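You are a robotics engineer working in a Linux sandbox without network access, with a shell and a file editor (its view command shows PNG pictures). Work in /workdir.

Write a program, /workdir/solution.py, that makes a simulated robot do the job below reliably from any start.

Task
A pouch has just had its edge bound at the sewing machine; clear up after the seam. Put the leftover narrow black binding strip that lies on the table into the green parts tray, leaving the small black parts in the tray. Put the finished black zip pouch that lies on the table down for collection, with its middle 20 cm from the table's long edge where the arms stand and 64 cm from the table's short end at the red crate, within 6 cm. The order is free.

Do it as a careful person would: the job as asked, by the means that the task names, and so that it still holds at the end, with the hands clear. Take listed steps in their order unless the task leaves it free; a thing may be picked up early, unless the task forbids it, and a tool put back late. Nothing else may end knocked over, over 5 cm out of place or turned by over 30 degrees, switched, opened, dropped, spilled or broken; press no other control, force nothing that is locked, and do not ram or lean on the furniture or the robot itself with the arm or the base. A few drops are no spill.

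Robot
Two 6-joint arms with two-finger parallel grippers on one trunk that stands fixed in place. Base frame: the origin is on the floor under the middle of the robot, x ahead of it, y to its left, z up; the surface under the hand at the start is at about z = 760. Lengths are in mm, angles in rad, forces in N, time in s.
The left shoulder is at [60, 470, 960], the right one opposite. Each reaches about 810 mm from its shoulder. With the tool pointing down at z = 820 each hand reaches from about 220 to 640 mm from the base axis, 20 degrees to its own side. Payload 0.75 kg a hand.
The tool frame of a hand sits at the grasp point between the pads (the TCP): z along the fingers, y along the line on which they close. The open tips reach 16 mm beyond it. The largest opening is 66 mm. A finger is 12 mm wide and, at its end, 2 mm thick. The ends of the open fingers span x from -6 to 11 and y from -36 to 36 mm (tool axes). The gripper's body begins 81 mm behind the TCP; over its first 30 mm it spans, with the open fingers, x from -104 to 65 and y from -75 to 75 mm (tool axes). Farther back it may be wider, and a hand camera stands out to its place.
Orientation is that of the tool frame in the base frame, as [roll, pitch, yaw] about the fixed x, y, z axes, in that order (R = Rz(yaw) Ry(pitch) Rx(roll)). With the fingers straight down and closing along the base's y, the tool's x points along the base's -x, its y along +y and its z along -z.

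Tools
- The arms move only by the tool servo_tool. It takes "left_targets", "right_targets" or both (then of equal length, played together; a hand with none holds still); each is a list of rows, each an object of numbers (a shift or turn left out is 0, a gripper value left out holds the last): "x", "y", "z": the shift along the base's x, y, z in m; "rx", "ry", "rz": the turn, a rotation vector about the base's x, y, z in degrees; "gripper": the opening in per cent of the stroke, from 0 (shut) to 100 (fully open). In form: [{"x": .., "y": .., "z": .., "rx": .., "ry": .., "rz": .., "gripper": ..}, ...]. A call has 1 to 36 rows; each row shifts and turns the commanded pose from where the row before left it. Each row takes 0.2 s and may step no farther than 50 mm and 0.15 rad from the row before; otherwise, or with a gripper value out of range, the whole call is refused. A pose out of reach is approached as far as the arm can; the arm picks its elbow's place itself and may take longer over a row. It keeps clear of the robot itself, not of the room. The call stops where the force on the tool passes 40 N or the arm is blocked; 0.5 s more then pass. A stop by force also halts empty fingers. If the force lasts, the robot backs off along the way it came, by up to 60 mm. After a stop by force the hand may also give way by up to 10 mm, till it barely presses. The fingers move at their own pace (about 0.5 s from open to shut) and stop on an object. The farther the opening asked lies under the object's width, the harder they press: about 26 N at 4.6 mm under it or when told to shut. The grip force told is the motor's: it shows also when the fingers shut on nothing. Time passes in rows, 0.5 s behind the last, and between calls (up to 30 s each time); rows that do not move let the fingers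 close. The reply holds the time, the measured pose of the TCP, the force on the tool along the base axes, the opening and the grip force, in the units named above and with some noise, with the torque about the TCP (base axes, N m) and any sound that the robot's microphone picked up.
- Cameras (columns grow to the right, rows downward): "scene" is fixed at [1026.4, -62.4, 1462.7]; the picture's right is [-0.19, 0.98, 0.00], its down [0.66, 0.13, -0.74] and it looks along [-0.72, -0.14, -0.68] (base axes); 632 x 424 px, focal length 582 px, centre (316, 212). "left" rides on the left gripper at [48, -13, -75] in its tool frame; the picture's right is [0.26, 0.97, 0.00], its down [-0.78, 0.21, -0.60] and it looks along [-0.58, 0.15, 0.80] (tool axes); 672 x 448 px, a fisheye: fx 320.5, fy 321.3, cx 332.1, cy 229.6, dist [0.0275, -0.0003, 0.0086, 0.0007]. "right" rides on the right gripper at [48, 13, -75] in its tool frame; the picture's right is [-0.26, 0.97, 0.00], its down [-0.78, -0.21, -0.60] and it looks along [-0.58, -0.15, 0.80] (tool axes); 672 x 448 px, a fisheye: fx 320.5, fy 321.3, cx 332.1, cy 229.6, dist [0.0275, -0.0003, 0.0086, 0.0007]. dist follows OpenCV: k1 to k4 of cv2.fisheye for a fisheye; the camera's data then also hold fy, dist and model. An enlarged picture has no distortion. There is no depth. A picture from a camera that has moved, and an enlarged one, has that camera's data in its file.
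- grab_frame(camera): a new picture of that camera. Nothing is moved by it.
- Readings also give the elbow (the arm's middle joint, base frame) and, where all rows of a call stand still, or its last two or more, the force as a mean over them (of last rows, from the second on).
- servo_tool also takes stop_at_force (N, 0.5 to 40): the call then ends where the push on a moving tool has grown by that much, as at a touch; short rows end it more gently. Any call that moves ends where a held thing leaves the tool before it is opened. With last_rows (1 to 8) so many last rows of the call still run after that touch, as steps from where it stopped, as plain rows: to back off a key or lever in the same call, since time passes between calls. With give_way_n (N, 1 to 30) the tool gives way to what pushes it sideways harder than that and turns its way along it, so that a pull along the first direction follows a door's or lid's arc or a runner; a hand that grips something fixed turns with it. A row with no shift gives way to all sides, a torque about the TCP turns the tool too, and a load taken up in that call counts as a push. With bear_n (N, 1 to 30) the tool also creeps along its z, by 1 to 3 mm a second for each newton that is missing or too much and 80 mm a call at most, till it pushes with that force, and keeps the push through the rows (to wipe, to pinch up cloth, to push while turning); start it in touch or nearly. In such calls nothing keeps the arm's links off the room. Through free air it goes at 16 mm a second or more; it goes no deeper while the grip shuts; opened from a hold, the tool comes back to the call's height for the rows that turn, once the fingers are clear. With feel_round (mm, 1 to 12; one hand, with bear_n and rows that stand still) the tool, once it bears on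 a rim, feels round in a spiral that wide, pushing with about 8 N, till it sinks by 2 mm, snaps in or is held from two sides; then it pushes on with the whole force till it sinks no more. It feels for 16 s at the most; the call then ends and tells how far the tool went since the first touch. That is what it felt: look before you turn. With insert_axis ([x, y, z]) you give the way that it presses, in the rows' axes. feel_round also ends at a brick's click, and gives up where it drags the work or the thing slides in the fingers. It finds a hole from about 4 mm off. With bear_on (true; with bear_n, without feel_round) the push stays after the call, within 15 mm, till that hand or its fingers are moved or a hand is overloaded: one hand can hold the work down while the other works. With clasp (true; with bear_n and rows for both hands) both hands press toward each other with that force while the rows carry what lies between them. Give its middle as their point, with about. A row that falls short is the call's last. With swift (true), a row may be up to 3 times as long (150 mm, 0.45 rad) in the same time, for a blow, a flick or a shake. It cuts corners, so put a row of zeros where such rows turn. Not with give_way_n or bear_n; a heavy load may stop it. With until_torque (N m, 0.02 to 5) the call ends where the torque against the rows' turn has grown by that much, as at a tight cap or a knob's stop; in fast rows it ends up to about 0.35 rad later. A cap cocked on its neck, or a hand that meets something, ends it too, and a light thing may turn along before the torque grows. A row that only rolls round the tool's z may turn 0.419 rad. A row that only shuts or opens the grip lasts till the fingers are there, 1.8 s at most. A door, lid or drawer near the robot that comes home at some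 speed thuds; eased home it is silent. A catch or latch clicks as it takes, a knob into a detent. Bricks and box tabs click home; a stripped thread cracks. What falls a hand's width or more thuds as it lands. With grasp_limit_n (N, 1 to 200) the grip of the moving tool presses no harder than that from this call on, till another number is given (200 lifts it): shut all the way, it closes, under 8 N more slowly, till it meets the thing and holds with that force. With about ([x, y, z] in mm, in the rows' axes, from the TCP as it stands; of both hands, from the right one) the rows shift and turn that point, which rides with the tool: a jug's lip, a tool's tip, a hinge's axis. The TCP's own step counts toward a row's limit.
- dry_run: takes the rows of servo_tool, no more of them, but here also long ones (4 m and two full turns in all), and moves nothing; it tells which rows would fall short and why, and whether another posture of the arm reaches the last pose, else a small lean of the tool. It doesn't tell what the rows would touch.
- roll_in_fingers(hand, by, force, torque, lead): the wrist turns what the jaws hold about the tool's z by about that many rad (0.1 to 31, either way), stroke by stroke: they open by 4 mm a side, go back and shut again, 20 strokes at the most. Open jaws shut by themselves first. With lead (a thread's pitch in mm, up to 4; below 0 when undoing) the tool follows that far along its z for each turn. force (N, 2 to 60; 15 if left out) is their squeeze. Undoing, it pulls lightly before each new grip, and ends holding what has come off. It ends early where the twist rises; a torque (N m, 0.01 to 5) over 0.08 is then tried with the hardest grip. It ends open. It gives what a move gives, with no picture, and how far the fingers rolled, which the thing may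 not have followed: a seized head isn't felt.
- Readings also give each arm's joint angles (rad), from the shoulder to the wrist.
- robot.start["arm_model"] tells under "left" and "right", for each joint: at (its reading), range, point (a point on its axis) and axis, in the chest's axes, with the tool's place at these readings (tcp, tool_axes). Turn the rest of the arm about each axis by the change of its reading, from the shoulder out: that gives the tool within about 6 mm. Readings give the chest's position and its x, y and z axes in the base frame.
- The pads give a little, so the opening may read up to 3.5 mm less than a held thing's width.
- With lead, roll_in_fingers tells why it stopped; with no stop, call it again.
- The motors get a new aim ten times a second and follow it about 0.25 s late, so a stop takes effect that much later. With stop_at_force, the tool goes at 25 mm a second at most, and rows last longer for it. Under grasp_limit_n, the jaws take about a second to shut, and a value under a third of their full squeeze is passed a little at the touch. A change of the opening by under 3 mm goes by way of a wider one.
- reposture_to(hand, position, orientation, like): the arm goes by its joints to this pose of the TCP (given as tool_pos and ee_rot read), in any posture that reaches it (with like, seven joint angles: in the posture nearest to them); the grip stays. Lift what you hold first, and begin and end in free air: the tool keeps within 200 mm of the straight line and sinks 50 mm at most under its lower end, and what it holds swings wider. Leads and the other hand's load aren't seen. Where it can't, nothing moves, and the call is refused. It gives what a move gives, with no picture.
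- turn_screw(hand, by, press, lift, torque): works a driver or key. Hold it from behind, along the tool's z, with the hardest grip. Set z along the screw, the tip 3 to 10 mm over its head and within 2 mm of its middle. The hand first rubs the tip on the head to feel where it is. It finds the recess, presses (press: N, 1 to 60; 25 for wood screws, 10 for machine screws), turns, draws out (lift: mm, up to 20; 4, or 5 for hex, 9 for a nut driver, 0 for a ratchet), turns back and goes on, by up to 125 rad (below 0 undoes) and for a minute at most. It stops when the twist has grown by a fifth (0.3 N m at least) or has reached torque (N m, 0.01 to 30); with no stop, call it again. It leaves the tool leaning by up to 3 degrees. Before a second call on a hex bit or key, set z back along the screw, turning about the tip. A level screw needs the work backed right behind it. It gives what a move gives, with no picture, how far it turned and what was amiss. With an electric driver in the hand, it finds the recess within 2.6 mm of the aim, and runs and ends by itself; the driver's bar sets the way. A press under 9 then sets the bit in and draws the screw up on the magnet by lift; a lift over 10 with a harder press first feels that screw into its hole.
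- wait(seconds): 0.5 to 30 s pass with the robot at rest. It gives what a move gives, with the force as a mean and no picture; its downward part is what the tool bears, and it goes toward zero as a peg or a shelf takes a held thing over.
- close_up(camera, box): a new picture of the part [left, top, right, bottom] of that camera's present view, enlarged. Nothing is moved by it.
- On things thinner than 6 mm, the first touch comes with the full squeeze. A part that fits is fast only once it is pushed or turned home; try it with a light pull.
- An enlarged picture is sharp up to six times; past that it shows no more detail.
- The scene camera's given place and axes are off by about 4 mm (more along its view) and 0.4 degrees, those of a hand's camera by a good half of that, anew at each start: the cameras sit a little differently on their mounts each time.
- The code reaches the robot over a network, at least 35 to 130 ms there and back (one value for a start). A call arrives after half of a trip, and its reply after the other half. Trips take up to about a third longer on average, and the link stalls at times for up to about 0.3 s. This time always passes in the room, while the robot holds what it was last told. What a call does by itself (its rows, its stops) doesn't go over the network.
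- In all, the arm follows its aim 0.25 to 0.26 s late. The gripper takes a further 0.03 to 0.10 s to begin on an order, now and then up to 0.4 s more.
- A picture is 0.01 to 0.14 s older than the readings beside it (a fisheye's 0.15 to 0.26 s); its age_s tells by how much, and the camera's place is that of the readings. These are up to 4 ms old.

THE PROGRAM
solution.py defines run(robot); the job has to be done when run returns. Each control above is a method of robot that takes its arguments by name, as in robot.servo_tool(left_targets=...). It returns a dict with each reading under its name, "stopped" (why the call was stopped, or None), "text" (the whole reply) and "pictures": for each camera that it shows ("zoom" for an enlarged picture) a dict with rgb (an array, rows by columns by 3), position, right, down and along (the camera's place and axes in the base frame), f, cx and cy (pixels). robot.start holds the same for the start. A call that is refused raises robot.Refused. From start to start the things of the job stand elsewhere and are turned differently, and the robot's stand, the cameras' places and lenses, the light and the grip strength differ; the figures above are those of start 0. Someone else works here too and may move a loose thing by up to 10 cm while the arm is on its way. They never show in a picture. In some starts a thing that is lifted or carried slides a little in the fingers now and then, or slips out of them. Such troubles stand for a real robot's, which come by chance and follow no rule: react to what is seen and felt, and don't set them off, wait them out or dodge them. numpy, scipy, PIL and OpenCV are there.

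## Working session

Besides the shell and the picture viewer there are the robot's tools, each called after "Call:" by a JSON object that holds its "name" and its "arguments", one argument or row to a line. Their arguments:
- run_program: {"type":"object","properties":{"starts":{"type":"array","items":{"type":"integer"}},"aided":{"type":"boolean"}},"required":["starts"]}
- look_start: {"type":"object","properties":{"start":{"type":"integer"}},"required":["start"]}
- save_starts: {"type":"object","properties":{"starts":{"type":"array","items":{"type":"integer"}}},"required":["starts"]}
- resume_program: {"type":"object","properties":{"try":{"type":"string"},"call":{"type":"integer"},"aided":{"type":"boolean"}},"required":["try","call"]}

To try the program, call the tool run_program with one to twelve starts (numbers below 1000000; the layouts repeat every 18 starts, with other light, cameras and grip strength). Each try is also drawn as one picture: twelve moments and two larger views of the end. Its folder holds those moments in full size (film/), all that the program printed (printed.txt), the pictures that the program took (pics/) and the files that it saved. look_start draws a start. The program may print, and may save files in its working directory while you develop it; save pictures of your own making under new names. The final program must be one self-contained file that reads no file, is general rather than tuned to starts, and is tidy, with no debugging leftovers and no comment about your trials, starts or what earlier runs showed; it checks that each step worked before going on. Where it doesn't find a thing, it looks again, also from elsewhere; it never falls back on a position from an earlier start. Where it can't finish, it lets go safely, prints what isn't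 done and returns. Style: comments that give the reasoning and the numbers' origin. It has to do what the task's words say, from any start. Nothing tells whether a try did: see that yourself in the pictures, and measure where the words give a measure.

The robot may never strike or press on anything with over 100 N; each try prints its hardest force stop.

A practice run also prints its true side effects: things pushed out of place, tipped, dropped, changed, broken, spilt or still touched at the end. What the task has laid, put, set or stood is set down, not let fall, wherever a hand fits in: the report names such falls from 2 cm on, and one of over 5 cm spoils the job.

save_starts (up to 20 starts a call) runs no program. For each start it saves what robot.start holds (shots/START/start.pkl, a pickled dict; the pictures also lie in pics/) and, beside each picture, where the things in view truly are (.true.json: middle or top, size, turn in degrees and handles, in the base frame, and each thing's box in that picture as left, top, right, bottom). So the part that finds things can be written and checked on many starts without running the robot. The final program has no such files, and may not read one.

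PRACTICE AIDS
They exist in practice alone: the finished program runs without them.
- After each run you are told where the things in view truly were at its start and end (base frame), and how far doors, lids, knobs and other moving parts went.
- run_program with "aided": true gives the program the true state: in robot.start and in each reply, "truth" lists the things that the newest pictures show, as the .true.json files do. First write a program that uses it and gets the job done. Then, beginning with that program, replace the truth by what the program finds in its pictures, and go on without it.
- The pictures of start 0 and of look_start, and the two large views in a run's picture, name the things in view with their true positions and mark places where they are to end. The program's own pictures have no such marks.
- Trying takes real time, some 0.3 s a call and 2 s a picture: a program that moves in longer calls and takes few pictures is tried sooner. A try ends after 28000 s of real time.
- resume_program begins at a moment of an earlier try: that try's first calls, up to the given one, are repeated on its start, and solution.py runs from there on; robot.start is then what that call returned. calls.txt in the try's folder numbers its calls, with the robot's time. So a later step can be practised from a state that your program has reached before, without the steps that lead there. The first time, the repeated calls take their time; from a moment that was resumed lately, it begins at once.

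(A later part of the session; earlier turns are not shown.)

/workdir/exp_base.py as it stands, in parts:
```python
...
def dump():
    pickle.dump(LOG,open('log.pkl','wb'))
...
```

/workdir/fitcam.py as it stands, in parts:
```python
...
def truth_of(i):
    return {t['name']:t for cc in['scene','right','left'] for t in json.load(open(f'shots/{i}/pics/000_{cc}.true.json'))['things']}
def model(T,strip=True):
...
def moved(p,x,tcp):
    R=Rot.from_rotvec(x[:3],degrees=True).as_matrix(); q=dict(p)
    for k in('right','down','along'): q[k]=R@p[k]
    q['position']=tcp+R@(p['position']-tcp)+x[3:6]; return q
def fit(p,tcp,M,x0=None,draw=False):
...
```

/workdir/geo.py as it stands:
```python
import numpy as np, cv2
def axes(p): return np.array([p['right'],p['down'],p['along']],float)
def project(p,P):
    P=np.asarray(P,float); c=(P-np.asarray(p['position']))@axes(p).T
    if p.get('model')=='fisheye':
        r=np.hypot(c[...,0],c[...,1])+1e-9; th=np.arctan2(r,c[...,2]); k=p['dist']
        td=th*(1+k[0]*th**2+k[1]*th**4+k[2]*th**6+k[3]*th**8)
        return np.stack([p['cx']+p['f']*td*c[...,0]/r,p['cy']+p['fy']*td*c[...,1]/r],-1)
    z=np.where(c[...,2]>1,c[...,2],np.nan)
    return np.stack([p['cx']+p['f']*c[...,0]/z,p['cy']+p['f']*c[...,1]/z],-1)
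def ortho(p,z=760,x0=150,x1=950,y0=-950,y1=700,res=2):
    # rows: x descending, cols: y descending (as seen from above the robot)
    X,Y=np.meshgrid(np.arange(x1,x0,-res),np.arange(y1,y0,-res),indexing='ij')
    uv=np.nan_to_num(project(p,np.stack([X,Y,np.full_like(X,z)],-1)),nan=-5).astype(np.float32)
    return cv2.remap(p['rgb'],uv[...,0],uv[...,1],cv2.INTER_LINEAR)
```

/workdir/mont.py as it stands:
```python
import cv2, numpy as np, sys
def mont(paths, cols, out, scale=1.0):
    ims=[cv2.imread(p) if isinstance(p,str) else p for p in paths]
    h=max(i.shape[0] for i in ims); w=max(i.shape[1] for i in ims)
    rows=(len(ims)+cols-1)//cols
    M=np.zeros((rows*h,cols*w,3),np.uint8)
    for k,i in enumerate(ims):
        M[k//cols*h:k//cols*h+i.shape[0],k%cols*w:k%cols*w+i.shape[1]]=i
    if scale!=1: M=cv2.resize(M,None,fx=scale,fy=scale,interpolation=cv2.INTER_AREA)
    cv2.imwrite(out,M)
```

Call:
{"name": "run_program", "arguments": {
  "starts": [5,10,11,7],
  "aided": true
}}

```text
start 5: the program ran to its end; ended at 48 s after 40 calls; force stops 0; side effects: none; picture: runs/005_start5/film.png
truly, at the start (base frame, mm): binding strip at the needle middle [548.0, -119.0, 761.0]; green parts tray middle [475.0, 11.0, 775.0], turned -16.0 degrees; pouch at the needle middle [620.0, -440.0, 766.0]; table back strip top [432.0, -130.0, 760.0], turned 90.0 degrees; black strap slider middle [439.0, -6.0, 766.0], turned -15.0 degrees; black strap slider middle [453.0, 44.0, 766.0], turned 96.0 degrees; black strap slider middle [487.0, -19.0, 766.0], turned 22.0 degrees; black strap slider middle [501.0, 31.0, 766.0], turned 132.0 degrees; black strap slider middle [536.0, -33.0, 766.0], turned 58.0 degrees; hand brush middle [354.0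, 309.0, 799.0], turned 90.0 degrees; black strap slider middle [549.0, 17.0, 766.0], turned 170.0 degrees
truly, at the end (base frame, mm): binding strip at the needle middle [548.0, -119.0, 761.0]; green parts tray middle [475.0, 11.0, 775.0], turned -16.0 degrees; pouch at the needle middle [620.0, -440.0, 766.0]; table back strip top [432.0, -130.0, 760.0], turned 90.0 degrees; hand brush middle [354.0, 309.0, 799.0], turned 90.0 degrees; black strap slider middle [453.0, 44.0, 766.0], turned 96.0 degrees; black strap slider middle [439.0, -6.0, 766.0], turned -15.0 degrees; black strap slider middle [501.0, 31.0, 766.0], turned 132.0 degrees; black strap slider middle [487.0, -19.0, 766.0], turned 22.0 degrees; black strap slider middle [549.0, 17.0, 766.0], turned 170.0 degrees; black strap slider middle [536.0, -33.0, 766.0], turned 58.0 degrees; red thread cone middle [660.0, 365.0, 890.0], turned 90.0 degrees
truly, parts that move: presser foot lifter turns from 0 (shut) to 85 (open) degrees: 84.5 at the start, 84.5 to 84.5 on the way, 84.5 at the end; foot pressure knob turns from -180 (shut) to 180 (open) degrees: 0 at the start, 0 to 0 on the way, 0 at the end; presser foot slides from 0 (shut) to 14 (open) mm: 11.7 at the start, 11.7 to 11.7 on the way, 11.7 at the end; bobbin cover plate slides from 0 (shut) to 58 (open) mm: 0 at the start, 0 to 0 on the way, 0 at the end; needle lamp switch turns from -40 (shut) to 40 (open) degrees: -40 at the start, -40 to -40 on the way, -40 at the end
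n 66.1 g 0.0 | r [307.3, -297.5, 998.1] rot [-3.14, -0.178, 3.138] F [13.3, 7.6, 2.2] T [0.08, -0.33, 0.03] open 65.9 g 0.0 stop None pics []
park           t=30.1 | l [250.5, 302.0, 1054.8] rot [-3.135, -0.005, -3.139] F [2.6, -2.8, -0.3] T [0.05, -0.04, -0.01] open 66.1 g 0.1 | r [249.6, -348.3, 1053.6] rot [3.136, 0.002, -3.138] F [10.3, 5.9, 5.5] T [0.2, -0.22, 0.04] open 65.9 g 0.0 stop None pics []
pose           t=32.1 | l [297.2, 203.8, 1000.3] rot [-3.14, -0.167, -3.14] F [-9.1, 9.1, -2.2] T [0.38, 0.27, -0.13] open 66.1 g 0.2 | r [249.2, -348.5, 1053.3] rot [3.138, 0.002, -3.136] F [10.2, 4.8, 4.3] T [0.19, -0.21, -0.01] open 65.9 g 0.1 stop None pics []
pose           t=34.4 | l [302.4, 47.7, 1000.2] rot [-3.141, -0.18, 2.794] F [-12.4, 20.2, -7.3] T [-0.43, -0.12, 0.09] open 66.1 g 0.0 | r [248.9, -348.8, 1052.9] rot [3.138, 0.0, -3.136] F [8.4, 3.7, 3.1] T [0.16, -0.2, 0.03] open 65.9 g 0.1 stop None pics []
pose           t=36.0 | l [341.6, -39.4, 964.8] rot [3.138, 0.114, 3.068] F [-2.3, 4.4, 1.0] T [-0.43, -0.11, -0.1] open 66.1 g 0.0 | r [248.6, -348.9, 1052.8] rot [3.138, 0.0, -3.136] F [8.7, 3.2, 2.7] T [0.19, -0.19, 0.04] open 65.9 g 0.0 stop None pics []
pose           t=37.9 | l [396.3, -32.3, 893.1] rot [3.086, 0.41, 3.114] F [7.8, -16.5, -3.5] T [0.35, 0.28, 0.15] open 66.1 g 0.1 | r [248.4, -349.0, 1052.6] rot [3.138, 0.0, -3.136] F [7.0, 4.1, 2.3] T [0.17, -0.18, 0.02] open 65.9 g 0.1 stop None pics []
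pose           t=39.5 | l [416.4, 5.4, 952.4] rot [-3.136, 0.175, -3.128] F [1.9, -3.1, -7.4] T [-0.31, -0.34, 0.0] open 66.1 g 0.0 | r [248.1, -348.9, 1052.6] rot [3.139, -0.001, -3.136] F [5.6, 2.9, 1.8] T [0.14, -0.14, 0.03] open 65.9 g 0.2 stop None pics []
pose           t=42.8 | l [426.2, 39.0, 954.2] rot [-3.087, 0.155, 2.11] F [19.1, -22.4, 3.3] T [0.2, 0.1, -0.01] open 66.1 g 0.1 | r [247.8, -349.1, 1052.5] rot [3.139, -0.001, -3.136] F [5.8, 2.4, 0.9] T [0.09, -0.1, 0.07] open 65.9 g 0.0 stop None pics []
pose           t=45.6 | l [426.9, 10.5, 972.1] rot [-3.093, 0.099, 3.129] F [-4.7, 6.4, 0.5] T [-0.37, -0.2, -0.08] open 66.1 g 0.0 | r [247.6, -349.2, 1052.5] rot [3.139, -0.001, -3.136] F [5.7, 2.7, 0.6] T [0.11, -0.04, 0.03] open 65.9 g 0.1 stop None pics []
pose           t=48.4 | l [298.8, 197.5, 993.9] rot [3.128, -0.188, -3.135] F [10.8, -11.7, 0.3] T [-0.23, -0.4, 0.09] open 66.1 g 0.1 | r [247.8, -349.4, 1052.7] rot [3.139, -0.001, -3.136] F [5.0, 2.4, 0.3] T [0.05, -0.09, 0.03] open 65.9 g 0.2 stop None pics []

start 10: the program ran to its end; ended at 52 s after 40 calls; force stops 0; side effects: none; picture: runs/005_start10/film.png
truly, at the start (base frame, mm): binding strip at the needle middle [498.0, -119.0, 761.0]; green parts tray middle [432.0, 68.0, 775.0], turned -106.0 degrees; pouch at the needle middle [570.0, -440.0, 766.0]; table back strip top [382.0, -130.0, 760.0], turned 90.0 degrees; black strap slider middle [388.0, 8.0, 766.0], turned -32.0 degrees; black strap slider middle [401.0, 56.0, 766.0], turned -69.0 degrees; black strap slider middle [415.0, 104.0, 766.0], turned -106.0 degrees; black strap slider middle [437.0, -6.0, 766.0], turned 79.0 degrees; black strap slider middle [451.0, 42.0, 766.0], turned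 42.0 degrees; black strap slider middle [465.0, 90.0, 766.0], turned 5.0 degrees; hand brush middle [305.0, 309.0, 799.0], turned 90.0 degrees; presser foot lifter middle [765.0, -205.0, 902.0], turned to 84.5 degrees (shut 0.0, open 85.0)
truly, at the end (base frame, mm): binding strip at the needle middle [498.0, -119.0, 761.0]; green parts tray middle [432.0, 68.0, 775.0], turned -106.0 degrees; pouch at the needle middle [570.0, -440.0, 766.0]; table back strip top [382.0, -130.0, 760.0], turned 90.0 degrees; hand brush middle [305.0, 309.0, 799.0], turned 90.0 degrees; black strap slider middle [415.0, 104.0, 766.0], turned -106.0 degrees; black strap slider middle [401.0, 56.0, 766.0], turned -69.0 degrees; black strap slider middle [465.0, 90.0, 766.0], turned 5.0 degrees; black strap slider middle [388.0, 8.0, 766.0], turned -32.0 degrees; black strap slider middle [451.0, 42.0, 766.0], turned 42.0 degrees; black strap slider middle [437.0, -6.0, 766.0], turned 79.0 degrees; red thread cone middle [610.0, 365.0, 890.0], turned 90.0 degrees
truly, parts that move: presser foot lifter turns from 0 (shut) to 85 (open) degrees: 84.5 at the start, 84.5 to 84.5 on the way, 84.5 at the end; foot pressure knob turns from -180 (shut) to 180 (open) degrees: 0 at the start, 0 to 0 on the way, 0 at the end; presser foot slides from 0 (shut) to 14 (open) mm: 11.7 at the start, 11.7 to 11.7 on the way, 11.7 at the end; needle lamp switch turns from -40 (shut) to 40 (open) degrees: -40 at the start, -40 to -40 on the way, -40 at the end; bobbin cover plate slides from 0 (shut) to 58 (open) mm: 0 at the start, 0 to 0 on the way, 0 at the end; bobbin winder latch turns from -35 (shut) to 10 (open) degrees: -35 at the start, -35 to -35 on the way, -35 at the end; bobbin winder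 spindle turns from 0 (shut) to 360 (open) degrees: 0 at the start, 0 to 0 on the way, 0 at the end
g 0.0 | r [304.8, -296.8, 997.5] rot [-3.136, -0.18, 3.138] F [12.5, 7.1, -0.5] T [0.1, -0.42, 0.05] open 66.1 g 0.1 stop None pics []
park           t=30.3 | l [251.2, 300.7, 1057.3] rot [-3.135, 0.0, 3.141] F [0.1, -0.1, -3.6] T [-0.24, -0.27, 0.08] open 65.9 g 0.0 | r [250.5, -349.2, 1053.9] rot [3.135, 0.007, -3.14] F [11.0, 5.2, 5.4] T [0.29, -0.3, 0.03] open 66.1 g 0.0 stop None pics []
pose           t=32.3 | l [297.4, 205.4, 998.5] rot [-3.138, -0.174, -3.142] F [-11.2, 10.8, -4.1] T [0.26, 0.16, -0.04] open 65.9 g 0.2 | r [250.1, -349.5, 1053.5] rot [3.137, 0.005, -3.14] F [9.6, 4.4, 3.9] T [0.28, -0.28, 0.02] open 66.1 g 0.1 stop None pics []
pose           t=34.6 | l [300.6, 48.1, 998.3] rot [-3.14, -0.178, 2.803] F [-14.5, 21.9, -9.7] T [-0.33, -0.31, 0.12] open 65.9 g 0.1 | r [249.5, -349.6, 1053.6] rot [3.137, 0.005, -3.14] F [8.9, 4.2, 2.6] T [0.23, -0.22, -0.02] open 66.1 g 0.1 stop None pics []
pose           t=36.3 | l [340.2, -36.9, 965.3] rot [3.127, 0.103, 3.058] F [-1.3, 3.7, 2.8] T [0.04, 0.13, -0.07] open 65.9 g 0.1 | r [249.2, -349.7, 1053.5] rot [3.138, 0.004, -3.14] F [8.2, 4.0, 1.8] T [0.23, -0.19, 0.01] open 66.1 g 0.0 stop None pics []
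pose           t=38.2 | l [397.6, -37.2, 895.5] rot [3.106, 0.419, 3.129] F [12.8, -23.8, -0.5] T [0.18, 0.25, 0.12] open 65.9 g 0.0 | r [249.0, -349.8, 1053.4] rot [3.138, 0.004, -3.138] F [7.5, 3.7, 0.8] T [0.19, -0.17, 0.02] open 66.1 g 0.0 stop None pics []
pose           t=40.3 | l [374.1, 63.4, 957.8] rot [-3.133, 0.183, -3.134] F [13.0, -20.4, 0.6] T [-0.19, -0.23, -0.03] open 65.9 g 0.1 | r [248.9, -350.2, 1053.0] rot [3.138, 0.004, -3.138] F [7.0, 3.9, 0.1] T [0.18, -0.12, 0.03] open 66.1 g 0.0 stop None pics []
pose           t=43.6 | l [381.0, 99.0, 952.8] rot [-3.098, 0.155, 2.108] F [5.9, -9.0, -4.6] T [-0.24, -0.36, 0.08] open 65.9 g 0.0 | r [248.6, -350.3, 1053.0] rot [3.138, 0.004, -3.138] F [5.8, 3.2, 0.6] T [0.14, -0.1, 0.03] open 66.1 g 0.2 stop None pics []
pose           t=48.5 | l [382.8, 39.4, 965.7] rot [3.119, 0.045, -2.279] F [-18.2, 26.5, -9.1] T [-0.3, -0.3, -0.04] open 65.9 g 0.1 | r [248.3, -350.2, 1053.0] rot [3.138, 0.004, -3.138] F [4.8, 2.3, 0.0] T [0.13, -0.1, -0.03] open 66.1 g 0.0 stop None pics []
pose           t=51.5 | l [301.5, 196.3, 992.5] rot [3.135, -0.196, -3.137] F [14.1, -12.8, 1.2] T [-0.19, -0.32, 0.07] open 65.9 g 0.0 | r [248.1, -350.2, 1053.1] rot [3.138, 0.004, -3.138] F [4.6, 2.8, -0.5] T [0.1, -0.03, 0.05] open 66.1 g 0.1 stop None pics []

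start 11: the program ran to its end; ended at 51 s after 40 calls; force stops 0; side effects: none; picture: runs/005_start11/film.png
truly, at the start (base frame, mm): binding strip at the needle middle [498.0, -19.0, 761.0]; green parts tray middle [429.0, 117.0, 775.0], turned -4.0 degrees; pouch at the needle middle [570.0, -340.0, 766.0]; table back strip top [382.0, -30.0, 760.0], turned 90.0 degrees; black strap slider middle [401.0, 145.0, 766.0], turned 107.0 degrees; black strap slider middle [397.0, 93.0, 766.0], turned -4.0 degrees; black strap slider middle [451.0, 141.0, 766.0], turned 144.0 degrees; black strap slider middle [447.0, 90.0, 766.0], turned 33.0 degrees; black strap slider middle [501.0, 138.0, 766.0], turned -179.0 degrees; black strap slider middle [497.0, 86.0, 766.0], turned 70.0 degrees
truly, at the end (base frame, mm): binding strip at the needle middle [498.0, -19.0, 761.0]; green parts tray middle [429.0, 117.0, 775.0], turned -4.0 degrees; pouch at the needle middle [570.0, -340.0, 766.0]; table back strip top [382.0, -30.0, 760.0], turned 90.0 degrees; black strap slider middle [401.0, 145.0, 766.0], turned 107.0 degrees; black strap slider middle [397.0, 93.0, 766.0], turned -4.0 degrees; black strap slider middle [451.0, 141.0, 766.0], turned 144.0 degrees; black strap slider middle [447.0, 90.0, 766.0], turned 33.0 degrees; black strap slider middle [501.0, 138.0, 766.0], turned -179.0 degrees; black strap slider middle [497.0, 86.0, 766.0], turned 70.0 degrees; hand brush middle [382.0, 517.0, 799.0], turned 90.0 degrees; red thread cone middle [610.0, 465.0, 890.0], turned 90.0 degrees
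truly, parts that move: presser foot lifter turns from 0 (shut) to 85 (open) degrees: 84.5 at the start, 84.5 to 84.5 on the way, 84.5 at the end; foot pressure knob turns from -180 (shut) to 180 (open) degrees: 0 at the start, 0 to 0 on the way, 0 at the end; presser foot slides from 0 (shut) to 14 (open) mm: 11.7 at the start, 11.7 to 11.7 on the way, 11.7 at the end; needle lamp switch turns from -40 (shut) to 40 (open) degrees: -40 at the start, -40 to -40 on the way, -40 at the end; bobbin cover plate slides from 0 (shut) to 58 (open) mm: 0 at the start, 0 to 0 on the way, 0 at the end
0.1 | r [305.3, -295.7, 996.4] rot [-3.135, -0.192, 3.139] F [11.8, 6.8, -0.8] T [0.12, -0.33, 0.04] open 66.2 g 0.1 stop None pics []
park           t=30.5 | l [249.1, 299.7, 1052.5] rot [-3.14, -0.002, -3.136] F [2.9, -2.9, 0.4] T [0.04, 0.0, 0.0] open 66.0 g 0.0 | r [250.8, -350.4, 1053.7] rot [3.136, 0.009, -3.142] F [10.7, 6.0, 4.1] T [0.25, -0.27, 0.03] open 66.2 g 0.1 stop None pics []
pose           t=32.5 | l [300.5, 205.2, 1000.2] rot [-3.138, -0.168, 3.14] F [-10.9, 11.5, -6.5] T [-0.17, -0.34, 0.0] open 66.0 g 0.1 | r [250.5, -350.6, 1053.5] rot [3.136, 0.009, -3.142] F [10.0, 4.3, 2.9] T [0.25, -0.22, 0.02] open 66.2 g 0.1 stop None pics []
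pose           t=34.8 | l [299.4, 47.5, 998.2] rot [3.141, -0.183, 2.8] F [-12.2, 19.5, -7.1] T [-0.01, 0.02, 0.02] open 66.0 g 0.0 | r [250.5, -350.5, 1053.4] rot [3.138, 0.009, -3.142] F [8.1, 2.9, 1.3] T [0.22, -0.21, 0.07] open 66.2 g 0.2 stop None pics []
pose           t=36.8 | l [350.5, 40.3, 944.4] rot [3.108, 0.163, 3.117] F [13.8, -21.3, 3.3] T [0.27, 0.32, 0.05] open 66.0 g 0.1 | r [250.2, -350.4, 1053.4] rot [3.138, 0.009, -3.142] F [7.0, 3.5, 0.8] T [0.18, -0.13, 0.05] open 66.2 g 0.0 stop None pics []
pose           t=38.5 | l [397.5, 59.6, 918.8] rot [-3.138, 0.433, 3.13] F [11.4, -18.9, -0.2] T [0.31, 0.23, 0.12] open 66.0 g 0.0 | r [250.0, -350.4, 1053.3] rot [3.138, 0.009, -3.142] F [6.6, 3.2, 0.8] T [0.15, -0.12, 0.04] open 66.2 g 0.0 stop None pics []
pose           t=40.1 | l [370.8, 114.7, 956.2] rot [-3.136, 0.187, -3.124] F [11.2, -15.4, -0.9] T [-0.24, -0.29, -0.01] open 66.0 g 0.0 | r [249.7, -350.4, 1053.4] rot [3.138, 0.009, -3.142] F [6.2, 2.6, -0.5] T [0.13, -0.13, 0.07] open 66.2 g 0.0 stop None pics []
pose           t=43.4 | l [377.8, 149.1, 949.9] rot [-3.1, 0.155, 2.105] F [10.9, -11.0, 0.4] T [0.11, 0.19, 0.04] open 66.0 g 0.0 | r [249.5, -350.4, 1053.5] rot [3.138, 0.009, -3.14] F [5.3, 1.9, -0.2] T [0.13, -0.11, 0.01] open 66.2 g 0.0 stop None pics []
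pose           t=48.3 | l [380.3, 90.5, 960.2] rot [3.114, 0.042, -2.274] F [-15.1, 18.6, -6.2] T [-0.21, -0.29, -0.03] open 66.0 g 0.0 | r [249.2, -350.5, 1053.6] rot [3.138, 0.009, -3.14] F [4.3, 2.1, 0.7] T [0.08, -0.06, 0.04] open 66.2 g 0.0 stop None pics []
pose           t=51.1 | l [301.8, 194.3, 994.5] rot [3.133, -0.195, -3.134] F [12.1, -12.5, 3.0] T [-0.09, -0.19, 0.07] open 66.0 g 0.2 | r [249.0, -350.8, 1053.7] rot [3.138, 0.009, -3.14] F [3.6, 1.3, 0.1] T [0.06, -0.08, 0.04] open 66.2 g 0.1 stop None pics []

start 7: the program ran to its end; ended at 51 s after 40 calls; force stops 0; side effects: none; picture: runs/005_start7/film.png
truly, at the start (base frame, mm): binding strip at the needle middle [548.0, -69.0, 761.0]; green parts tray middle [502.0, 83.0, 775.0], turned -128.0 degrees; pouch at the needle middle [620.0, -390.0, 766.0]; table back strip top [432.0, -80.0, 760.0], turned 90.0 degrees; black strap slider middle [439.0, 44.0, 766.0], turned -54.0 degrees; black strap slider middle [469.0, 83.0, 766.0], turned -91.0 degrees; black strap slider middle [500.0, 123.0, 766.0], turned -128.0 degrees; black strap slider middle [480.0, 12.0, 766.0], turned 57.0 degrees; black strap slider middle [510.0, 51.0, 766.0], turned 20.0 degrees; black strap slider middle [541.0, 91.0, 766.0], turned -17.0 degrees; hand brush middle [552.0, 359.0, 799.0], turned 90.0 degrees; presser foot lifter middle [815.0, -155.0, 902.0], turned to 84.5 degrees (shut 0.0, open 85.0)
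truly, at the end (base frame, mm): binding strip at the needle middle [548.0, -69.0, 761.0]; green parts tray middle [502.0, 83.0, 775.0], turned -128.0 degrees; pouch at the needle middle [620.0, -390.0, 766.0]; table back strip top [432.0, -80.0, 760.0], turned 90.0 degrees; black strap slider middle [469.0, 83.0, 766.0], turned -91.0 degrees; black strap slider middle [439.0, 44.0, 766.0], turned -54.0 degrees; black strap slider middle [500.0, 123.0, 766.0], turned -128.0 degrees; black strap slider middle [510.0, 51.0, 766.0], turned 20.0 degrees; black strap slider middle [480.0, 12.0, 766.0], turned 57.0 degrees; black strap slider middle [541.0, 91.0, 766.0], turned -17.0 degrees; hand brush middle [552.0, 359.0, 799.0], turned 90.0 degrees; red thread cone middle [660.0, 415.0, 890.0], turned 90.0 degrees
truly, parts that move: presser foot lifter turns from 0 (shut) to 85 (open) degrees: 84.5 at the start, 84.5 to 84.5 on the way, 84.5 at the end; foot pressure knob turns from -180 (shut) to 180 (open) degrees: 0 at the start, 0 to 0 on the way, 0 at the end; presser foot slides from 0 (shut) to 14 (open) mm: 11.7 at the start, 11.7 to 11.7 on the way, 11.7 at the end; bobbin cover plate slides from 0 (shut) to 58 (open) mm: 0 at the start, 0 to 0 on the way, 0 at the end; needle lamp switch turns from -40 (shut) to 40 (open) degrees: -40 at the start, -40 to -40 on the way, -40 at the end; lower tension knob turns from -150 (shut) to 150 (open) degrees: 0 at the start, 0 to 0 on the way, 0 at the end; bobbin winder spindle turns from 0 (shut) to 360 (open) degrees: 0 at the start, 0 to 0 on the way, 0 at the end; bobbin winder latch turns from -35 (shut) to 10 (open) degrees: -35 at the start, -35 to -35 on the way, -35 at the end
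.0 | r [305.8, -298.2, 997.8] rot [-3.137, -0.185, 3.138] F [12.8, 8.1, 1.5] T [0.16, -0.42, 0.0] open 66.0 g 0.1 stop None pics []
park           t=30.2 | l [249.7, 300.0, 1053.5] rot [-3.141, 0.0, -3.141] F [3.1, -2.4, 0.6] T [-0.01, -0.07, 0.02] open 66.0 g 0.0 | r [249.4, -348.9, 1054.2] rot [3.132, 0.009, -3.136] F [9.2, 5.7, 5.0] T [0.28, -0.31, 0.02] open 66.0 g 0.1 stop None pics []
pose           t=32.1 | l [299.2, 203.9, 1000.2] rot [-3.135, -0.171, 3.14] F [-10.3, 10.8, -6.3] T [-0.16, -0.29, -0.02] open 66.0 g 0.1 | r [249.1, -349.2, 1054.0] rot [3.132, 0.007, -3.136] F [8.1, 6.8, 2.4] T [0.28, -0.25, 0.02] open 66.0 g 0.2 stop None pics []
pose           t=34.4 | l [300.7, 49.9, 998.9] rot [-3.142, -0.176, 2.796] F [-13.3, 22.6, -9.6] T [-0.33, -0.14, 0.07] open 66.0 g 0.1 | r [249.1, -349.6, 1053.9] rot [3.134, 0.007, -3.136] F [7.5, 5.2, 1.9] T [0.23, -0.22, 0.0] open 66.0 g 0.1 stop None pics []
pose           t=36.4 | l [349.3, -9.5, 957.3] rot [3.133, 0.171, 3.133] F [-12.9, 25.9, -6.3] T [-0.03, 0.08, -0.03] open 66.0 g 0.0 | r [248.8, -349.8, 1053.8] rot [3.134, 0.007, -3.136] F [7.4, 4.3, 2.0] T [0.15, -0.2, -0.01] open 66.0 g 0.2 stop None pics []
pose           t=38.1 | l [398.5, 8.9, 901.5] rot [3.114, 0.422, 3.124] F [13.0, -23.9, 0.0] T [0.26, 0.24, 0.14] open 66.0 g 0.0 | r [248.7, -349.9, 1053.7] rot [3.134, 0.005, -3.136] F [6.3, 3.1, 1.5] T [0.17, -0.15, -0.01] open 66.0 g 0.0 stop None pics []
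pose           t=39.9 | l [441.0, 82.2, 947.0] rot [3.136, 0.169, -3.128] F [-2.8, 2.1, -8.3] T [-0.22, -0.27, -0.01] open 66.0 g 0.1 | r [248.3, -350.0, 1053.5] rot [3.134, 0.005, -3.136] F [6.6, 3.8, 1.9] T [0.1, -0.11, -0.02] open 66.0 g 0.1 stop None pics []
pose           t=43.2 | l [454.8, 111.7, 956.9] rot [-3.086, 0.168, 2.107] F [7.3, -7.0, -3.3] T [-0.15, -0.36, 0.05] open 66.0 g 0.0 | r [248.1, -350.2, 1053.5] rot [3.136, 0.005, -3.137] F [6.1, 3.6, -0.1] T [0.14, -0.1, 0.0] open 66.0 g 0.1 stop None pics []
pose           t=47.7 | l [452.1, 59.0, 966.1] rot [3.136, 0.043, -2.353] F [-7.0, 7.6, 0.0] T [-0.27, -0.14, -0.09] open 66.0 g 0.1 | r [247.8, -350.4, 1053.5] rot [3.136, 0.005, -3.137] F [3.9, 2.6, 0.2] T [0.07, -0.12, -0.01] open 66.0 g 0.1 stop None pics []
pose           t=50.5 | l [300.4, 197.3, 993.4] rot [3.126, -0.19, -3.131] F [11.7, -12.7, 1.0] T [-0.19, -0.35, 0.07] open 66.0 g 0.0 | r [247.7, -350.6, 1053.7] rot [3.136, 0.005, -3.137] F [4.5, 3.0, 1.0] T [0.07, -0.08, 0.04] open 66.0 g 0.1 stop None pics []
```

```bash
ls /workdir/runs
```

```text
002_start17
003_start0
004_start0
005_start10
005_start11
005_start5
005_start7
```

```bash
cd /workdir; cat > fit2.py <<'E'
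from fitcam import *
import sys
out={}
for i in (5,10,11,7):
    L=pickle.load(open(f'runs/005_start{i}/log.pkl','rb')); M=model(truth_of(i))
    for tag,r in L:
        if tag not in('pic','start'): continue
        for h in('right','left'):
            if h not in r['pictures']: continue
            sc,x,k=fit(r['pictures'][h],np.array(r[h+'_tool_pos']),M)
            out.setdefault((i,h),[]).append((r[h+'_joint angles'],r[h+'_tool_pos'],r[h+'_ee_rot'],x,k,r[h+'_ft_torque'],r[h+'_contact_force']))
pickle.dump(out,open('fit2.pkl','wb'))
for key in [(5,'right'),(11,'right'),(10,'left')]:
    print(key)
    for q,p,e,x,k,_,_ in out[key]:
        R=Rot.from_euler('xyz',e)
        print(np.round(p),k,np.round(x,1),'tool',np.round(R.inv().apply(x[:3]),1))
E
python3 fit2.py
```

```text
Traceback (most recent call last):
  File "/workdir/fit2.py", line 10, in <module>
    sc,x,k=fit(r['pictures'][h],np.array(r[h+'_tool_pos']),M)
                                         ~^^^^^^^^^^^^^^^
KeyError: 'right_tool_pos'
```

```bash
cd /workdir; python3 - <<'E'
import pickle
L=pickle.load(open('runs/005_start5/log.pkl','rb'))
for tag,r in L:
    if tag=='pic': print({k:(v if k not in('pictures','truth') else '') for k,v in r.items()}); break
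E
sed -i "s/        if tag not in('pic','start'): continue/        if 'right_tool_pos' in r: last=r\n        r={**last,**r}\n        if tag not in('pic','start'): continue/" fit2.py; python3 fit2.py
```

```text
{'stopped': None, 'text': 'taken', 'taken': '', 'truth': '', 'pictures': ''}
(5, 'right')
[ 295. -196. 1095.] [73 25 22 40  7 21  1] [2.5 2.1 0.5 0.3 0.9 3.6] tool [-2.5  2.1 -0.5]
[ 301. -300.  998.] [61  0 15  5  3 20  4] [ 2.9  1.1 -0.5  0.3  4.3  2.5] tool [-2.9  1.1 -0.1]
[ 325. -548.  984.] [16  6 35  0  0  4  0] [ 2.9 -1.1 -0.7  4.5  0.5  1.7] tool [-3.2  0.5  0.2]
[ 430. -163.  977.] [14 20  1 38  8 11 12] [2.6 2.  0.3 0.9 0.5 6.8] tool [-2.5  2.  -0.3]
[ 466. -122.  919.] [ 0 19  6 37  8  5 10] [ 2.4  1.9  0.2 -1.  -0.7  5.5] tool [-2.5  1.9  0.2]
[ 536. -118.  897.] [ 0 23  8 22  0 17 11] [ 2.1  1.8 -0.1  1.  -1.7  3.1] tool [-1.8  1.8  1. ]
[ 541. -115.  827.] [ 0 22  7 31  0  9  6] [ 2.   1.8  0.3  1.8 -2.9  3.5] tool [-1.9  1.8  0.6]
[ 487. -119.  882.] [ 0 10  0 39  0 14 16] [ 2.2  1.6 -0.1  0.4 -3.4  6.9] tool [-2.5  0.3  1.2]
[ 447. -171.  948.] [23  3  0 29  4 18 22] [ 2.9  1.  -0.8 -2.2 -0.2  4.7] tool [-2.2 -2.1  1.1]
[ 456. -396.  962.] [ 0 27 20 31  2 21  4] [ 2.7  0.3 -0.5  0.9  3.3  1.4] tool [-2.7  0.3  0.6]
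[ 444. -256.  927.] [ 0 25 14 14  4 21  0] [ 2.   1.1 -1.  -1.2  4.1  2. ] tool [-2.   1.1  1. ]
[ 307. -298.  998.] [62  0 15  5  3 21  5] [ 2.9  1.  -0.5  0.3  4.6  1.8] tool [-2.9  1.   0. ]
(11, 'right')
[ 329. -131. 1052.] [25 20 28 29  7 21 14] [-0.5 -4.2  4.5 -1.3  8.3  7.5] tool [ 0.6 -4.2 -4.5]
[ 303. -300. 1000.] [50 27 26 12  4 21  0] [-1.8 -3.8  5.2  2.8  5.9  4. ] tool [ 2.7 -3.9 -4.8]
[ 324. -550.  987.] [16  7 50  0  0  6  0] [-4.7 -0.9  5.4 -1.  -0.3  6.5] tool [ 4.4 -3.  -4.9]
[380. -60. 975.] [ 1 18 21 39  8  7 13] [-0.6 -4.   5.  -3.2  9.2  8.2] tool [ 0.6 -4.1 -5. ]
[419. -20. 919.] [ 0 21 10 37  8 11 12] [-1.  -4.1  5.4 -6.3 11.1  9.3] tool [ 0.1 -4.2 -5.4]
[487. -16. 900.] [ 0 14  9 17  0 20 12] [-2.1 -4.   5.3 -8.  14.3 10.7] tool [-0.3 -3.9 -5.8]
[488. -21. 823.] [ 0 18  3 28  0 15  6] [-2.  -3.6  7.2 -6.9 15.2 10.6] tool [-1.3 -3.6 -7.3]
[440. -21. 878.] [ 0  9  0 38  0 11 16] [-1.5 -4.3  6.8 -8.1 10.3 11.6] tool [ 0.5 -3.1 -7.5]
[396. -66. 949.] [13  5  0 32  8 15 19] [-0.5 -5.5  4.6 -6.   4.4  4.8] tool [ 4.2 -2.2 -5.5]
[ 453. -397.  964.] [ 0 25 24  6  0  9  0] [-3.7 -2.8  5.8 -0.   3.9  6.7] tool [ 3.5 -2.9 -5.9]
[ 446. -256.  930.] [ 0 23 21 32  0 21  0] [-2.4 -3.7  6.  -0.8  7.6  5.2] tool [ 2.3 -3.8 -6.1]
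[ 305. -296.  996.] [50 16 26 13  4 20  0] [-1.7 -3.9  5.2  2.5  6.3  3.7] tool [ 2.7 -3.9 -4.8]
(10, 'left')
[ 285.   54. 1066.] [58  8  0  0  2  1 32] [ 1.4  2.3 -1.7  3.1  0.9  4.9] tool [-1.4  2.3  1.8]
[297. 205. 998.] [47  3  0 13  6  0 13] [-0.1  2.2 -1.2  0.8  2.7  5.3] tool [-0.1  2.2  1.2]
[301.  48. 998.] [58  0  0 30  3  1 26] [ 0.5  2.7 -1.5  5.   2.9  6.3] tool [0.1 2.7 1.6]
[340. -37. 965.] [ 9 11  0 30  7  2 18] [ 1.1  2.2 -1.9  3.1  6.9  2.4] tool [-0.7  2.3  2. ]
[398. -37. 896.] [ 0 13  0 25  0  7 23] [ 1.4  2.4 -0.5  3.7  6.9  1.2] tool [-1.   2.4  1. ]
[374.  63. 958.] [ 0  8  0 27  4  4 25] [ 1.   2.4 -0.8  1.5  3.9  4.8] tool [-0.8  2.4  0.9]
[381.  99. 953.] [35 21 35 43  4 20 27] [-0.2  1.8 -0.9  3.7  3.5  3. ] tool [1.8 0.7 0.6]
[383.  39. 966.] [16  0  0 16  4  0 28] [ 1.6  1.7 -1.3 -1.  -0.2  2.1] tool [-2.3 -0.1  1.4]
[302. 196. 992.] [47  1  0 15  5  0 12] [-0.1  2.1 -1.2  0.4  2.9  5.4] tool [-0.1  2.1  1.2]
```

```bash
cd /workdir; cat > fit3.py <<'E'
import pickle,numpy as np
from scipy.spatial.transform import Rotation as Rot
from scipy.optimize import least_squares
out=pickle.load(open('fit2.pkl','rb'))
def fk(m,q):
    R=np.eye(3);t=np.zeros(3);J=[]
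    for a,p,ax,qq in zip(m['at'],m['point'],m['axis'],q):
        ax=np.array(ax);p=np.array(p)
        if np.linalg.norm(ax)<.5: continue
        ax=ax/np.linalg.norm(ax)
        J.append((R@ax,R@p+t+[0,0,960]))
        Q=Rot.from_rotvec(ax*(qq-a)).as_matrix(); t=t+R@(p-Q@p); R=R@Q
    return R@m['tcp']+t+[0,0,960],R@np.array(m['tool_axes']).T,J
for (i,h),D in out.items():
    m=pickle.load(open(f'shots/{i}/start.pkl','rb'))['arm_model'][h]
    def pred(z,q,e):
        p,R,J=fk(m,q)
        w=sum(a*d for (a,_),d in zip(J,z[:6])); t=sum(np.cross(a,p-o)*np.radians(d) for (a,o),d in zip(J,z[:6]))
        return np.r_[w,t+R@z[6:9]]
    W=np.array([3,3,2,.5,.5,.5])
    good=[d for d in D if (d[4][:3]>5).sum()>=2]
    f=lambda z:np.r_[np.concatenate([(pred(z,d[0],d[2])-d[3])*W for d in good]),z[:6]/4,z[6:9]/10]
    z=least_squares(f,np.zeros(9),loss='soft_l1').x
    r=np.array([pred(z,d[0],d[2])-d[3] for d in good])
    print(i,h,len(good),np.round(z,1),'rms',np.round(np.sqrt((r**2).mean(0)),1),'fk err',np.round(max(np.linalg.norm(fk(m,d[0])[0]-d[1]) for d in D),1))
E
python3 fit3.py
```

```text
5 right 10 [-0.7 -0.6  0.8  3.  -0.6 -1.1 -4.9 -1.4 -3.4] rms [0.3 0.2 0.4 1.1 1.4 1.4] fk err 0.8
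5 left 5 [-0.6 -1.   0.8  3.2 -1.4 -3.8 -3.6  2.8  2.1] rms [0.5 0.1 0.3 1.4 3.2 1.5] fk err 0.9
10 right 10 [ 1.4  0.   0.5 -3.9 -1.2 -1.3 -1.7  3.9 -0.1] rms [0.8 0.2 0.1 2.6 1.9 8.7] fk err 0.7
10 left 3 [-1.2  1.3 -1.7  1.6  2.1 -2.6  0.3 -0.5 -6.5] rms [0.5 0.1 0.2 0.3 0.7 1. ] fk err 0.8
11 right 9 [ 1.6 -0.3  0.1 -3.9 -1.9 -3.1  6.2  4.6 -5.1] rms [0.3 0.2 0.2 0.8 1.6 0.9] fk err 0.8
11 left 2 [-0.3  1.3 -1.4 -0.4  1.8 -3.9 -2.   2.7 -4.7] rms [0.4 0.1 0.3 0.1 0.1 0.2] fk err 0.6
7 right 9 [ 0.1  0.2  0.3 -2.   1.7 -2.1 -9.8  4.3 -3.7] rms [0.1 0.1 0.2 1.6 1.8 0.8] fk err 0.9
7 left 4 [-1.1 -0.5  0.8  3.7 -1.5  2.1 -2.   4.  -1.9] rms [0.2 0.1 0.1 0.7 0.9 1.3] fk err 0.9
```

```bash
cd /workdir; cat > reach.py <<'E'
import numpy as np, itertools
from fitcam import truth_of
from scipy.spatial.transform import Rotation as Rot
SH={'left':np.array([60,470,960.]),'right':np.array([60,-470,960.])}
def R(yaw,lean,roll=0): return (Rot.from_euler('ZXY',[yaw,roll,-lean],degrees=True).as_matrix()@np.diag([-1.,1,-1]))
def ext(h,tip,Rm): return np.linalg.norm(tip-216*Rm[:,2]-SH[h])
for i in range(18):
    T=truth_of(i); s=np.array(T['binding strip at the needle']['centre']); t=np.array(T['green parts tray']['centre']); ty=T['green parts tray']['yaw']
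    o=f'{i:2d} tray {t[:2]} {ty:5.0f} '
    for h in SH:
      for maxlean,maxroll in[(25,0),(35,12)]:
        best=(1e9,)
        for L in range(-10,maxlean+1,5):
            e1=ext(h,s,R(-3,L))
            for flip,off,roll in itertools.product((0,180),(-12,0,12),{-maxroll,0,maxroll}):
                yaw=(ty+flip+off+180)%360-180
                if abs(yaw)>125: continue
                e2=ext(h,t+[0,0,20],R(yaw,L,roll))
                best=min(best,(round(max(e1,e2)),L,int(yaw),round(e1),round(e2)))
        o+=f' {h[0]} {str(best):26s}'
    print(o)
E
python3 reach.py
```

```text
 0 tray [451.  47.]     8  l (679, 25, -4, 679, 514)    l (662, 35, -4, 662, 464)    r (575, 25, 20, 497, 575)    r (526, 35, 20, 476, 526)   
 1 tray [397.  68.]  -158  l (637, 25, 10, 637, 486)    l (619, 35, 10, 619, 440)    r (553, 25, 34, 534, 553)    r (515, 35, 22, 515, 515)   
 2 tray [515. 164.]   166  l (596, 25, -26, 596, 459)   l (576, 35, -26, 576, 421)   r (734, 25, -2, 573, 734)    r (686, 35, -2, 555, 686)   
 3 tray [393.  13.]   -20  l (706, 25, -32, 706, 483)   l (687, 35, -32, 687, 437)   r (553, 25, -8, 533, 553)    r (511, 35, -8, 511, 507)   
 4 tray [497. 141.]   -97  l (596, 25, -109, 596, 527)  l (576, 35, -109, 576, 486)  r (665, 25, 71, 573, 665)    r (622, 35, 71, 555, 622)   
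 5 tray [475.  11.]   -16  l (706, 25, -28, 706, 535)   l (687, 35, -28, 687, 490)   r (586, 25, -4, 533, 586)    r (537, 35, -4, 511, 537)   
 6 tray [474. 137.]  -119  l (596, 25, -119, 596, 524)  l (576, 35, -119, 576, 488)  r (645, 25, 49, 573, 645)    r (606, 35, 73, 555, 606)   
 7 tray [502.  83.]  -128  l (665, 25, -116, 665, 571)  l (646, 35, -116, 646, 531)  r (617, 25, 52, 568, 617)    r (579, 35, 40, 547, 579)   
 8 tray [408.  27.]  -147  l (706, 25, 21, 706, 544)    l (687, 35, 21, 687, 503)    r (533, 25, 33, 533, 524)    r (511, 35, 21, 511, 485)   
 9 tray [412. 116.]    11  l (679, 25, -1, 679, 439)    l (662, 35, -1, 662, 389)    r (613, 25, 23, 497, 613)    r (563, 35, 23, 476, 563)   
10 tray [432.  68.]  -106  l (679, 25, -118, 679, 526)  l (662, 35, -118, 662, 484)  r (564, 25, 62, 497, 564)    r (525, 35, 74, 476, 525)   
11 tray [429. 117.]    -4  l (596, 25, -16, 596, 433)   l (576, 35, -16, 576, 385)   r (639, 25, 8, 573, 639)     r (590, 35, 8, 555, 590)    
12 tray [507.  40.]    10  l (679, 25, -2, 679, 556)    l (662, 35, -2, 662, 507)    r (599, 25, 22, 497, 599)    r (552, 35, 22, 476, 552)   
13 tray [381.  73.]    -2  l (706, 25, -14, 706, 442)   l (687, 35, -14, 687, 392)   r (576, 25, 10, 533, 576)    r (527, 35, 10, 511, 527)   
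14 tray [428.  86.]   -12  l (637, 25, -24, 637, 450)   l (619, 35, -24, 619, 404)   r (622, 25, 0, 534, 622)     r (574, 35, 0, 515, 574)    
15 tray [464. 157.]   154  l (637, 25, -38, 637, 421)   l (619, 35, -38, 619, 387)   r (722, 25, -14, 534, 722)   r (679, 35, -14, 515, 679)  
16 tray [519. 132.]   -83  l (596, 25, -95, 596, 529)   l (576, 35, -95, 576, 482)   r (682, 25, 85, 573, 682)    r (634, 35, 85, 555, 634)   
17 tray [457. 194.]   -17  l (596, 25, -29, 596, 394)   l (576, 35, -29, 576, 357)   r (739, 25, -5, 573, 739)    r (693, 35, -5, 555, 693)   
```

```bash
cd /workdir; cat > part1.py <<'E'
"""Clear up after the seam: the binding strip into the green tray, the pouch to its collection place.

The hands are read some degrees and millimetres wrong, so the program first surveys the table and
the tray with all cameras and works out each arm's error. After that, every step is: look, act,
check, and try again from a fresh look if the check fails. Lengths are in mm, angles in degrees.
"""
import itertools
from dataclasses import dataclass

import cv2
import numpy as np
from scipy import ndimage
from scipy.optimize import least_squares
from scipy.spatial.transform import Rotation

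# From the task and the robot's description.
TABLE_Z = 760.0
POUCH_PLACE = np.array([200.0, 640.0])  # from the near long edge and from the end at the crate
PLACE_TOLERANCE = 60.0
TIP = 16.0                              # the fingertips lie this far beyond the TCP
FULL_OPENING = 66.0

# Sizes of the things, as measured in top-down views.
TABLE_SIZE = np.array([800.0, 1420.0])
FREE_DEPTH = 490.0                      # the machine's bed begins this far from the near edge
TRAY_SIZE = np.array([200.0, 120.0])
RIM_Z = TABLE_Z + 30.0
STRIP_SIZE = np.array([200.0, 22.0])
POUCH_AREA = 220.0 * 190.0

UNSEEN, OTHER, WHITE, BLACK, GREEN, RED = range(6)
UP = np.array([0.0, 0.0, 1.0])


class Trouble(Exception):
    """A step cannot be finished."""


def unit(v):
    return v / np.linalg.norm(v, axis=-1, keepdims=True)


def direction(heading):
    return np.array([np.cos(np.radians(heading)), np.sin(np.radians(heading))])


def heading_of(v):
    return np.degrees(np.arctan2(v[1], v[0]))


def wrap(angle, period=360.0):
    return (angle + period / 2) % period - period / 2


def at(xy, z):
    xy = np.asarray(xy, float)
    return np.concatenate([xy, np.broadcast_to(z, xy.shape[:-1])[..., None]], axis=-1)


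def turn(vector):
    return Rotation.from_rotvec(vector, degrees=True).as_matrix()


@dataclass
class Box:
    """An upright box: the table top (no height), the tray or the strip."""
    centre: np.ndarray
    heading: float
    size: np.ndarray
    top: float = TABLE_Z

    @property
    def axes(self):
        return np.array([direction(self.heading), direction(self.heading + 90)])

    def local(self, xy):
        return (xy - self.centre) @ self.axes.T

    def outside(self, xy):
        """How far points lie outside the outline; negative inside."""
        return (np.abs(self.local(xy)) - self.size / 2).max(axis=-1)

    def moved(self, by):
        return Box(self.centre + by[:2], self.heading + by[2], self.size, self.top)


# ---------------------------------------------------------------------------------------------
# Pictures
# ---------------------------------------------------------------------------------------------

class View:
    """A picture, its camera's pose and a colour class for each pixel."""

    def __init__(self, picture):
        self.rgb = picture["rgb"]
        self.position = np.array(picture["position"], float)
        self.axes = np.array([picture[k] for k in ("right", "down", "along")], float)
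        self.focal = np.array([picture["f"], picture.get("fy", picture["f"])])
        self.middle = np.array([picture["cx"], picture["cy"]])
        self.fisheye = picture["dist"] if picture.get("model") == "fisheye" else None
        self.classes = self._classify()

    def _distort(self, angle):
        return angle * (1 + sum(k * angle ** (2 * i + 2) for i, k in enumerate(self.fisheye)))

    def project(self, points):
        local = (points - self.position) @ self.axes.T
        radius = np.hypot(local[..., 0], local[..., 1]) + 1e-9
        angle = np.minimum(np.arctan2(radius, local[..., 2]), 1.5)
        scaled = np.tan(angle) if self.fisheye is None else self._distort(angle)
        return self.middle + self.focal * local[..., :2] * (scaled / radius)[..., None]

    def rays(self, pixels):
        """Unit rays in the camera's own axes."""
        flat = (pixels - self.middle) / self.focal
        radius = np.linalg.norm(flat, axis=-1) + 1e-9
        if self.fisheye is None:
            angle = np.arctan(radius)
        else:
            angles = np.linspace(0, 1.5, 300)
            angle = np.interp(radius, self._distort(angles), angles)
        return at(flat * (np.sin(angle) / radius)[..., None], np.cos(angle))

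    def hit(self, rays, z):
        """Where rays of this camera meet the level z; those that miss it end far away."""
        rays = rays @ self.axes
        length = (self.position[2] - z) / np.maximum(-rays[..., 2], 1e-3)
        return self.position[:2] + rays[..., :2] * length[..., None]

    def sample(self, pixels, image=None):
        image = self.classes if image is None else image
        column, row = np.moveaxis(np.round(pixels).astype(int), -1, 0)
        height, width = image.shape
        inside = (column >= 0) & (column < width) & (row >= 0) & (row < height)
        return np.where(inside, image[row.clip(0, height - 1), column.clip(0, width - 1)], UNSEEN)

    def top_down(self, xy, z=TABLE_Z):
        return self.sample(self.project(at(xy, z)))

    def _classify(self):
        """Colours are taken relative to the white table, which cancels light and colour cast."""
        smooth = cv2.GaussianBlur(self.rgb.astype(np.float32), (0, 0), 0.7)
        rays = self.rays(np.dstack(np.meshgrid(*map(np.arange, smooth.shape[1::-1]))))
        ground = self.hit(rays, TABLE_Z)
        ahead = (np.abs(ground - [550, -100]) < [300, 650]).all(axis=-1)
        near = smooth[ahead] if ahead.sum() > 1000 else smooth.reshape(-1, 3)
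        pale = near.min(axis=1)
        white = np.median(near[pale >= 0.6 * np.percentile(pale, 98)], axis=0)
        red, green, blue = np.moveaxis(smooth / np.maximum(white, 1), -1, 0)
        self.paleness = np.minimum(np.minimum(red, green), blue)
        # The table in shadow keeps half its brightness; black cloth stays under a third even in
        # glare. The tray's green leads the other channels by about half of its own value.
        classes = np.full(red.shape, OTHER, np.uint8)
        classes[self.paleness > 0.5] = WHITE
        classes[np.maximum(np.maximum(red, green), blue) < 0.45] = BLACK
        classes[green - np.maximum(red, blue) > 0.2 * green + 0.03] = GREEN
        classes[red - np.maximum(green, blue) > 0.4 * red + 0.05] = RED
        if self.fisheye is not None:  # the lens's circle ends 63 degrees off its axis
            classes[rays[..., 2] < np.cos(np.radians(61))] = UNSEEN
        return classes

    def edges(self, dark_classes):
        """Edges between white and these classes: rays, and unit steps from them to the white side."""
        pale = cv2.GaussianBlur(self.paleness, (0, 0), 0.8)
        slope = np.dstack([cv2.Sobel(pale, -1, 1, 0), cv2.Sobel(pale, -1, 0, 1)])
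        scaled = (slope * 1000).astype(np.int16)
        crest = cv2.Canny(scaled[..., 0].copy(), scaled[..., 1].copy(), 300, 500, L2gradient=True)
        pixels = np.argwhere(crest)[:, ::-1]
        across = unit(slope[pixels[:, 1], pixels[:, 0]])
        keep = ((self.sample(pixels + 3 * across) == WHITE)
                & np.isin(self.sample(pixels - 3 * across), dark_classes))
        pixels, across = pixels[keep], across[keep]
        rays = self.rays(pixels)
        return rays, unit(np.cross(self.rays(pixels + across[:, ::-1] * [1, -1]), rays))


class Outline:
    """The edge pixels of one picture that may belong to a box's outline."""

    def __init__(self, view, white_inside):
        self.view, self.sign = view, -1 if white_inside else 1
        self.rays, self.to_white = view.edges([BLACK, RED, OTHER] if white_inside else [GREEN])
        self.used = self.side = np.zeros(0, int)

    def _sides(self, box):
        """For each side: the height of its visible edge, and the plane through it and the camera."""
        outward = np.vstack([box.axes, -box.axes])
        middles = box.centre + outward * np.tile(box.size / 2, 2)[:, None]
        # A wall that faces the camera shows its foot as the outline, the others their rim.
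        facing = ((self.view.position[:2] - middles) * outward).sum(axis=1) > 0
        heights = np.where(facing, TABLE_Z, box.top)
        along = np.cross(UP, at(outward, 0.0))
        planes = unit(np.cross(at(middles, heights) - self.view.position, along))
        return heights, self.sign * planes @ self.view.axes.T

    def match(self, box, gate):
        """Pick the pixels that run along a side, within gate degrees of it."""
        used, side = [], []
        for k, (z, plane) in enumerate(zip(*self._sides(box))):
            along = box.local(self.view.hit(self.rays, z))[:, 1 - k % 2]
            good = np.flatnonzero((np.abs(self.rays @ plane) < np.radians(gate))
                                  & (self.to_white @ plane > np.cos(np.radians(10 + gate)))
                                  & (np.abs(along) < box.size[1 - k % 2] / 2 + 5 * gate - 10))
            good = good[np.argsort(along[good])][::5]
            used.append(good)
            side.append(np.full(len(good), k))
        self.used, self.side = np.concatenate(used), np.concatenate(side)

    def misfit(self, box):
        """Angles in degrees between the matched pixels and their sides."""
        return np.degrees((self.rays[self.used] * self._sides(box)[1][self.side]).sum(axis=1))

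    def support(self):
        return np.bincount(self.side, minlength=4)


def grid(low, high, step):
    return np.stack(np.meshgrid(*[np.arange(a, b, step) for a, b in zip(low, high)],
                                indexing="ij"), axis=-1)
E
cat > t_cls.py <<'E'
import pickle,sys
from part1 import *
from mont import mont
PAL=np.array([[80,0,80],[128,128,128],[255,255,255],[0,0,0],[0,200,0],[0,0,255]],np.uint8)
ims=[]
for i,c in [(2,'scene'),(6,'scene'),(13,'scene'),(4,'scene'),(6,'right'),(3,'left'),(13,'right')]:
    v=View(pickle.load(open(f'shots/{i}/start.pkl','rb'))['pictures'][c]); ims.append(PAL[v.classes])
L=pickle.load(open('runs/004_start0/log.pkl','rb'))
for tag,r in L:
    if tag in('p_up','p_low') and 'right' in r['pictures']: ims.append(PAL[View(r['pictures']['right']).classes])
mont(ims,3,'v/a.png',.7)
E
python3 t_cls.py
```

```text
(no output)
```

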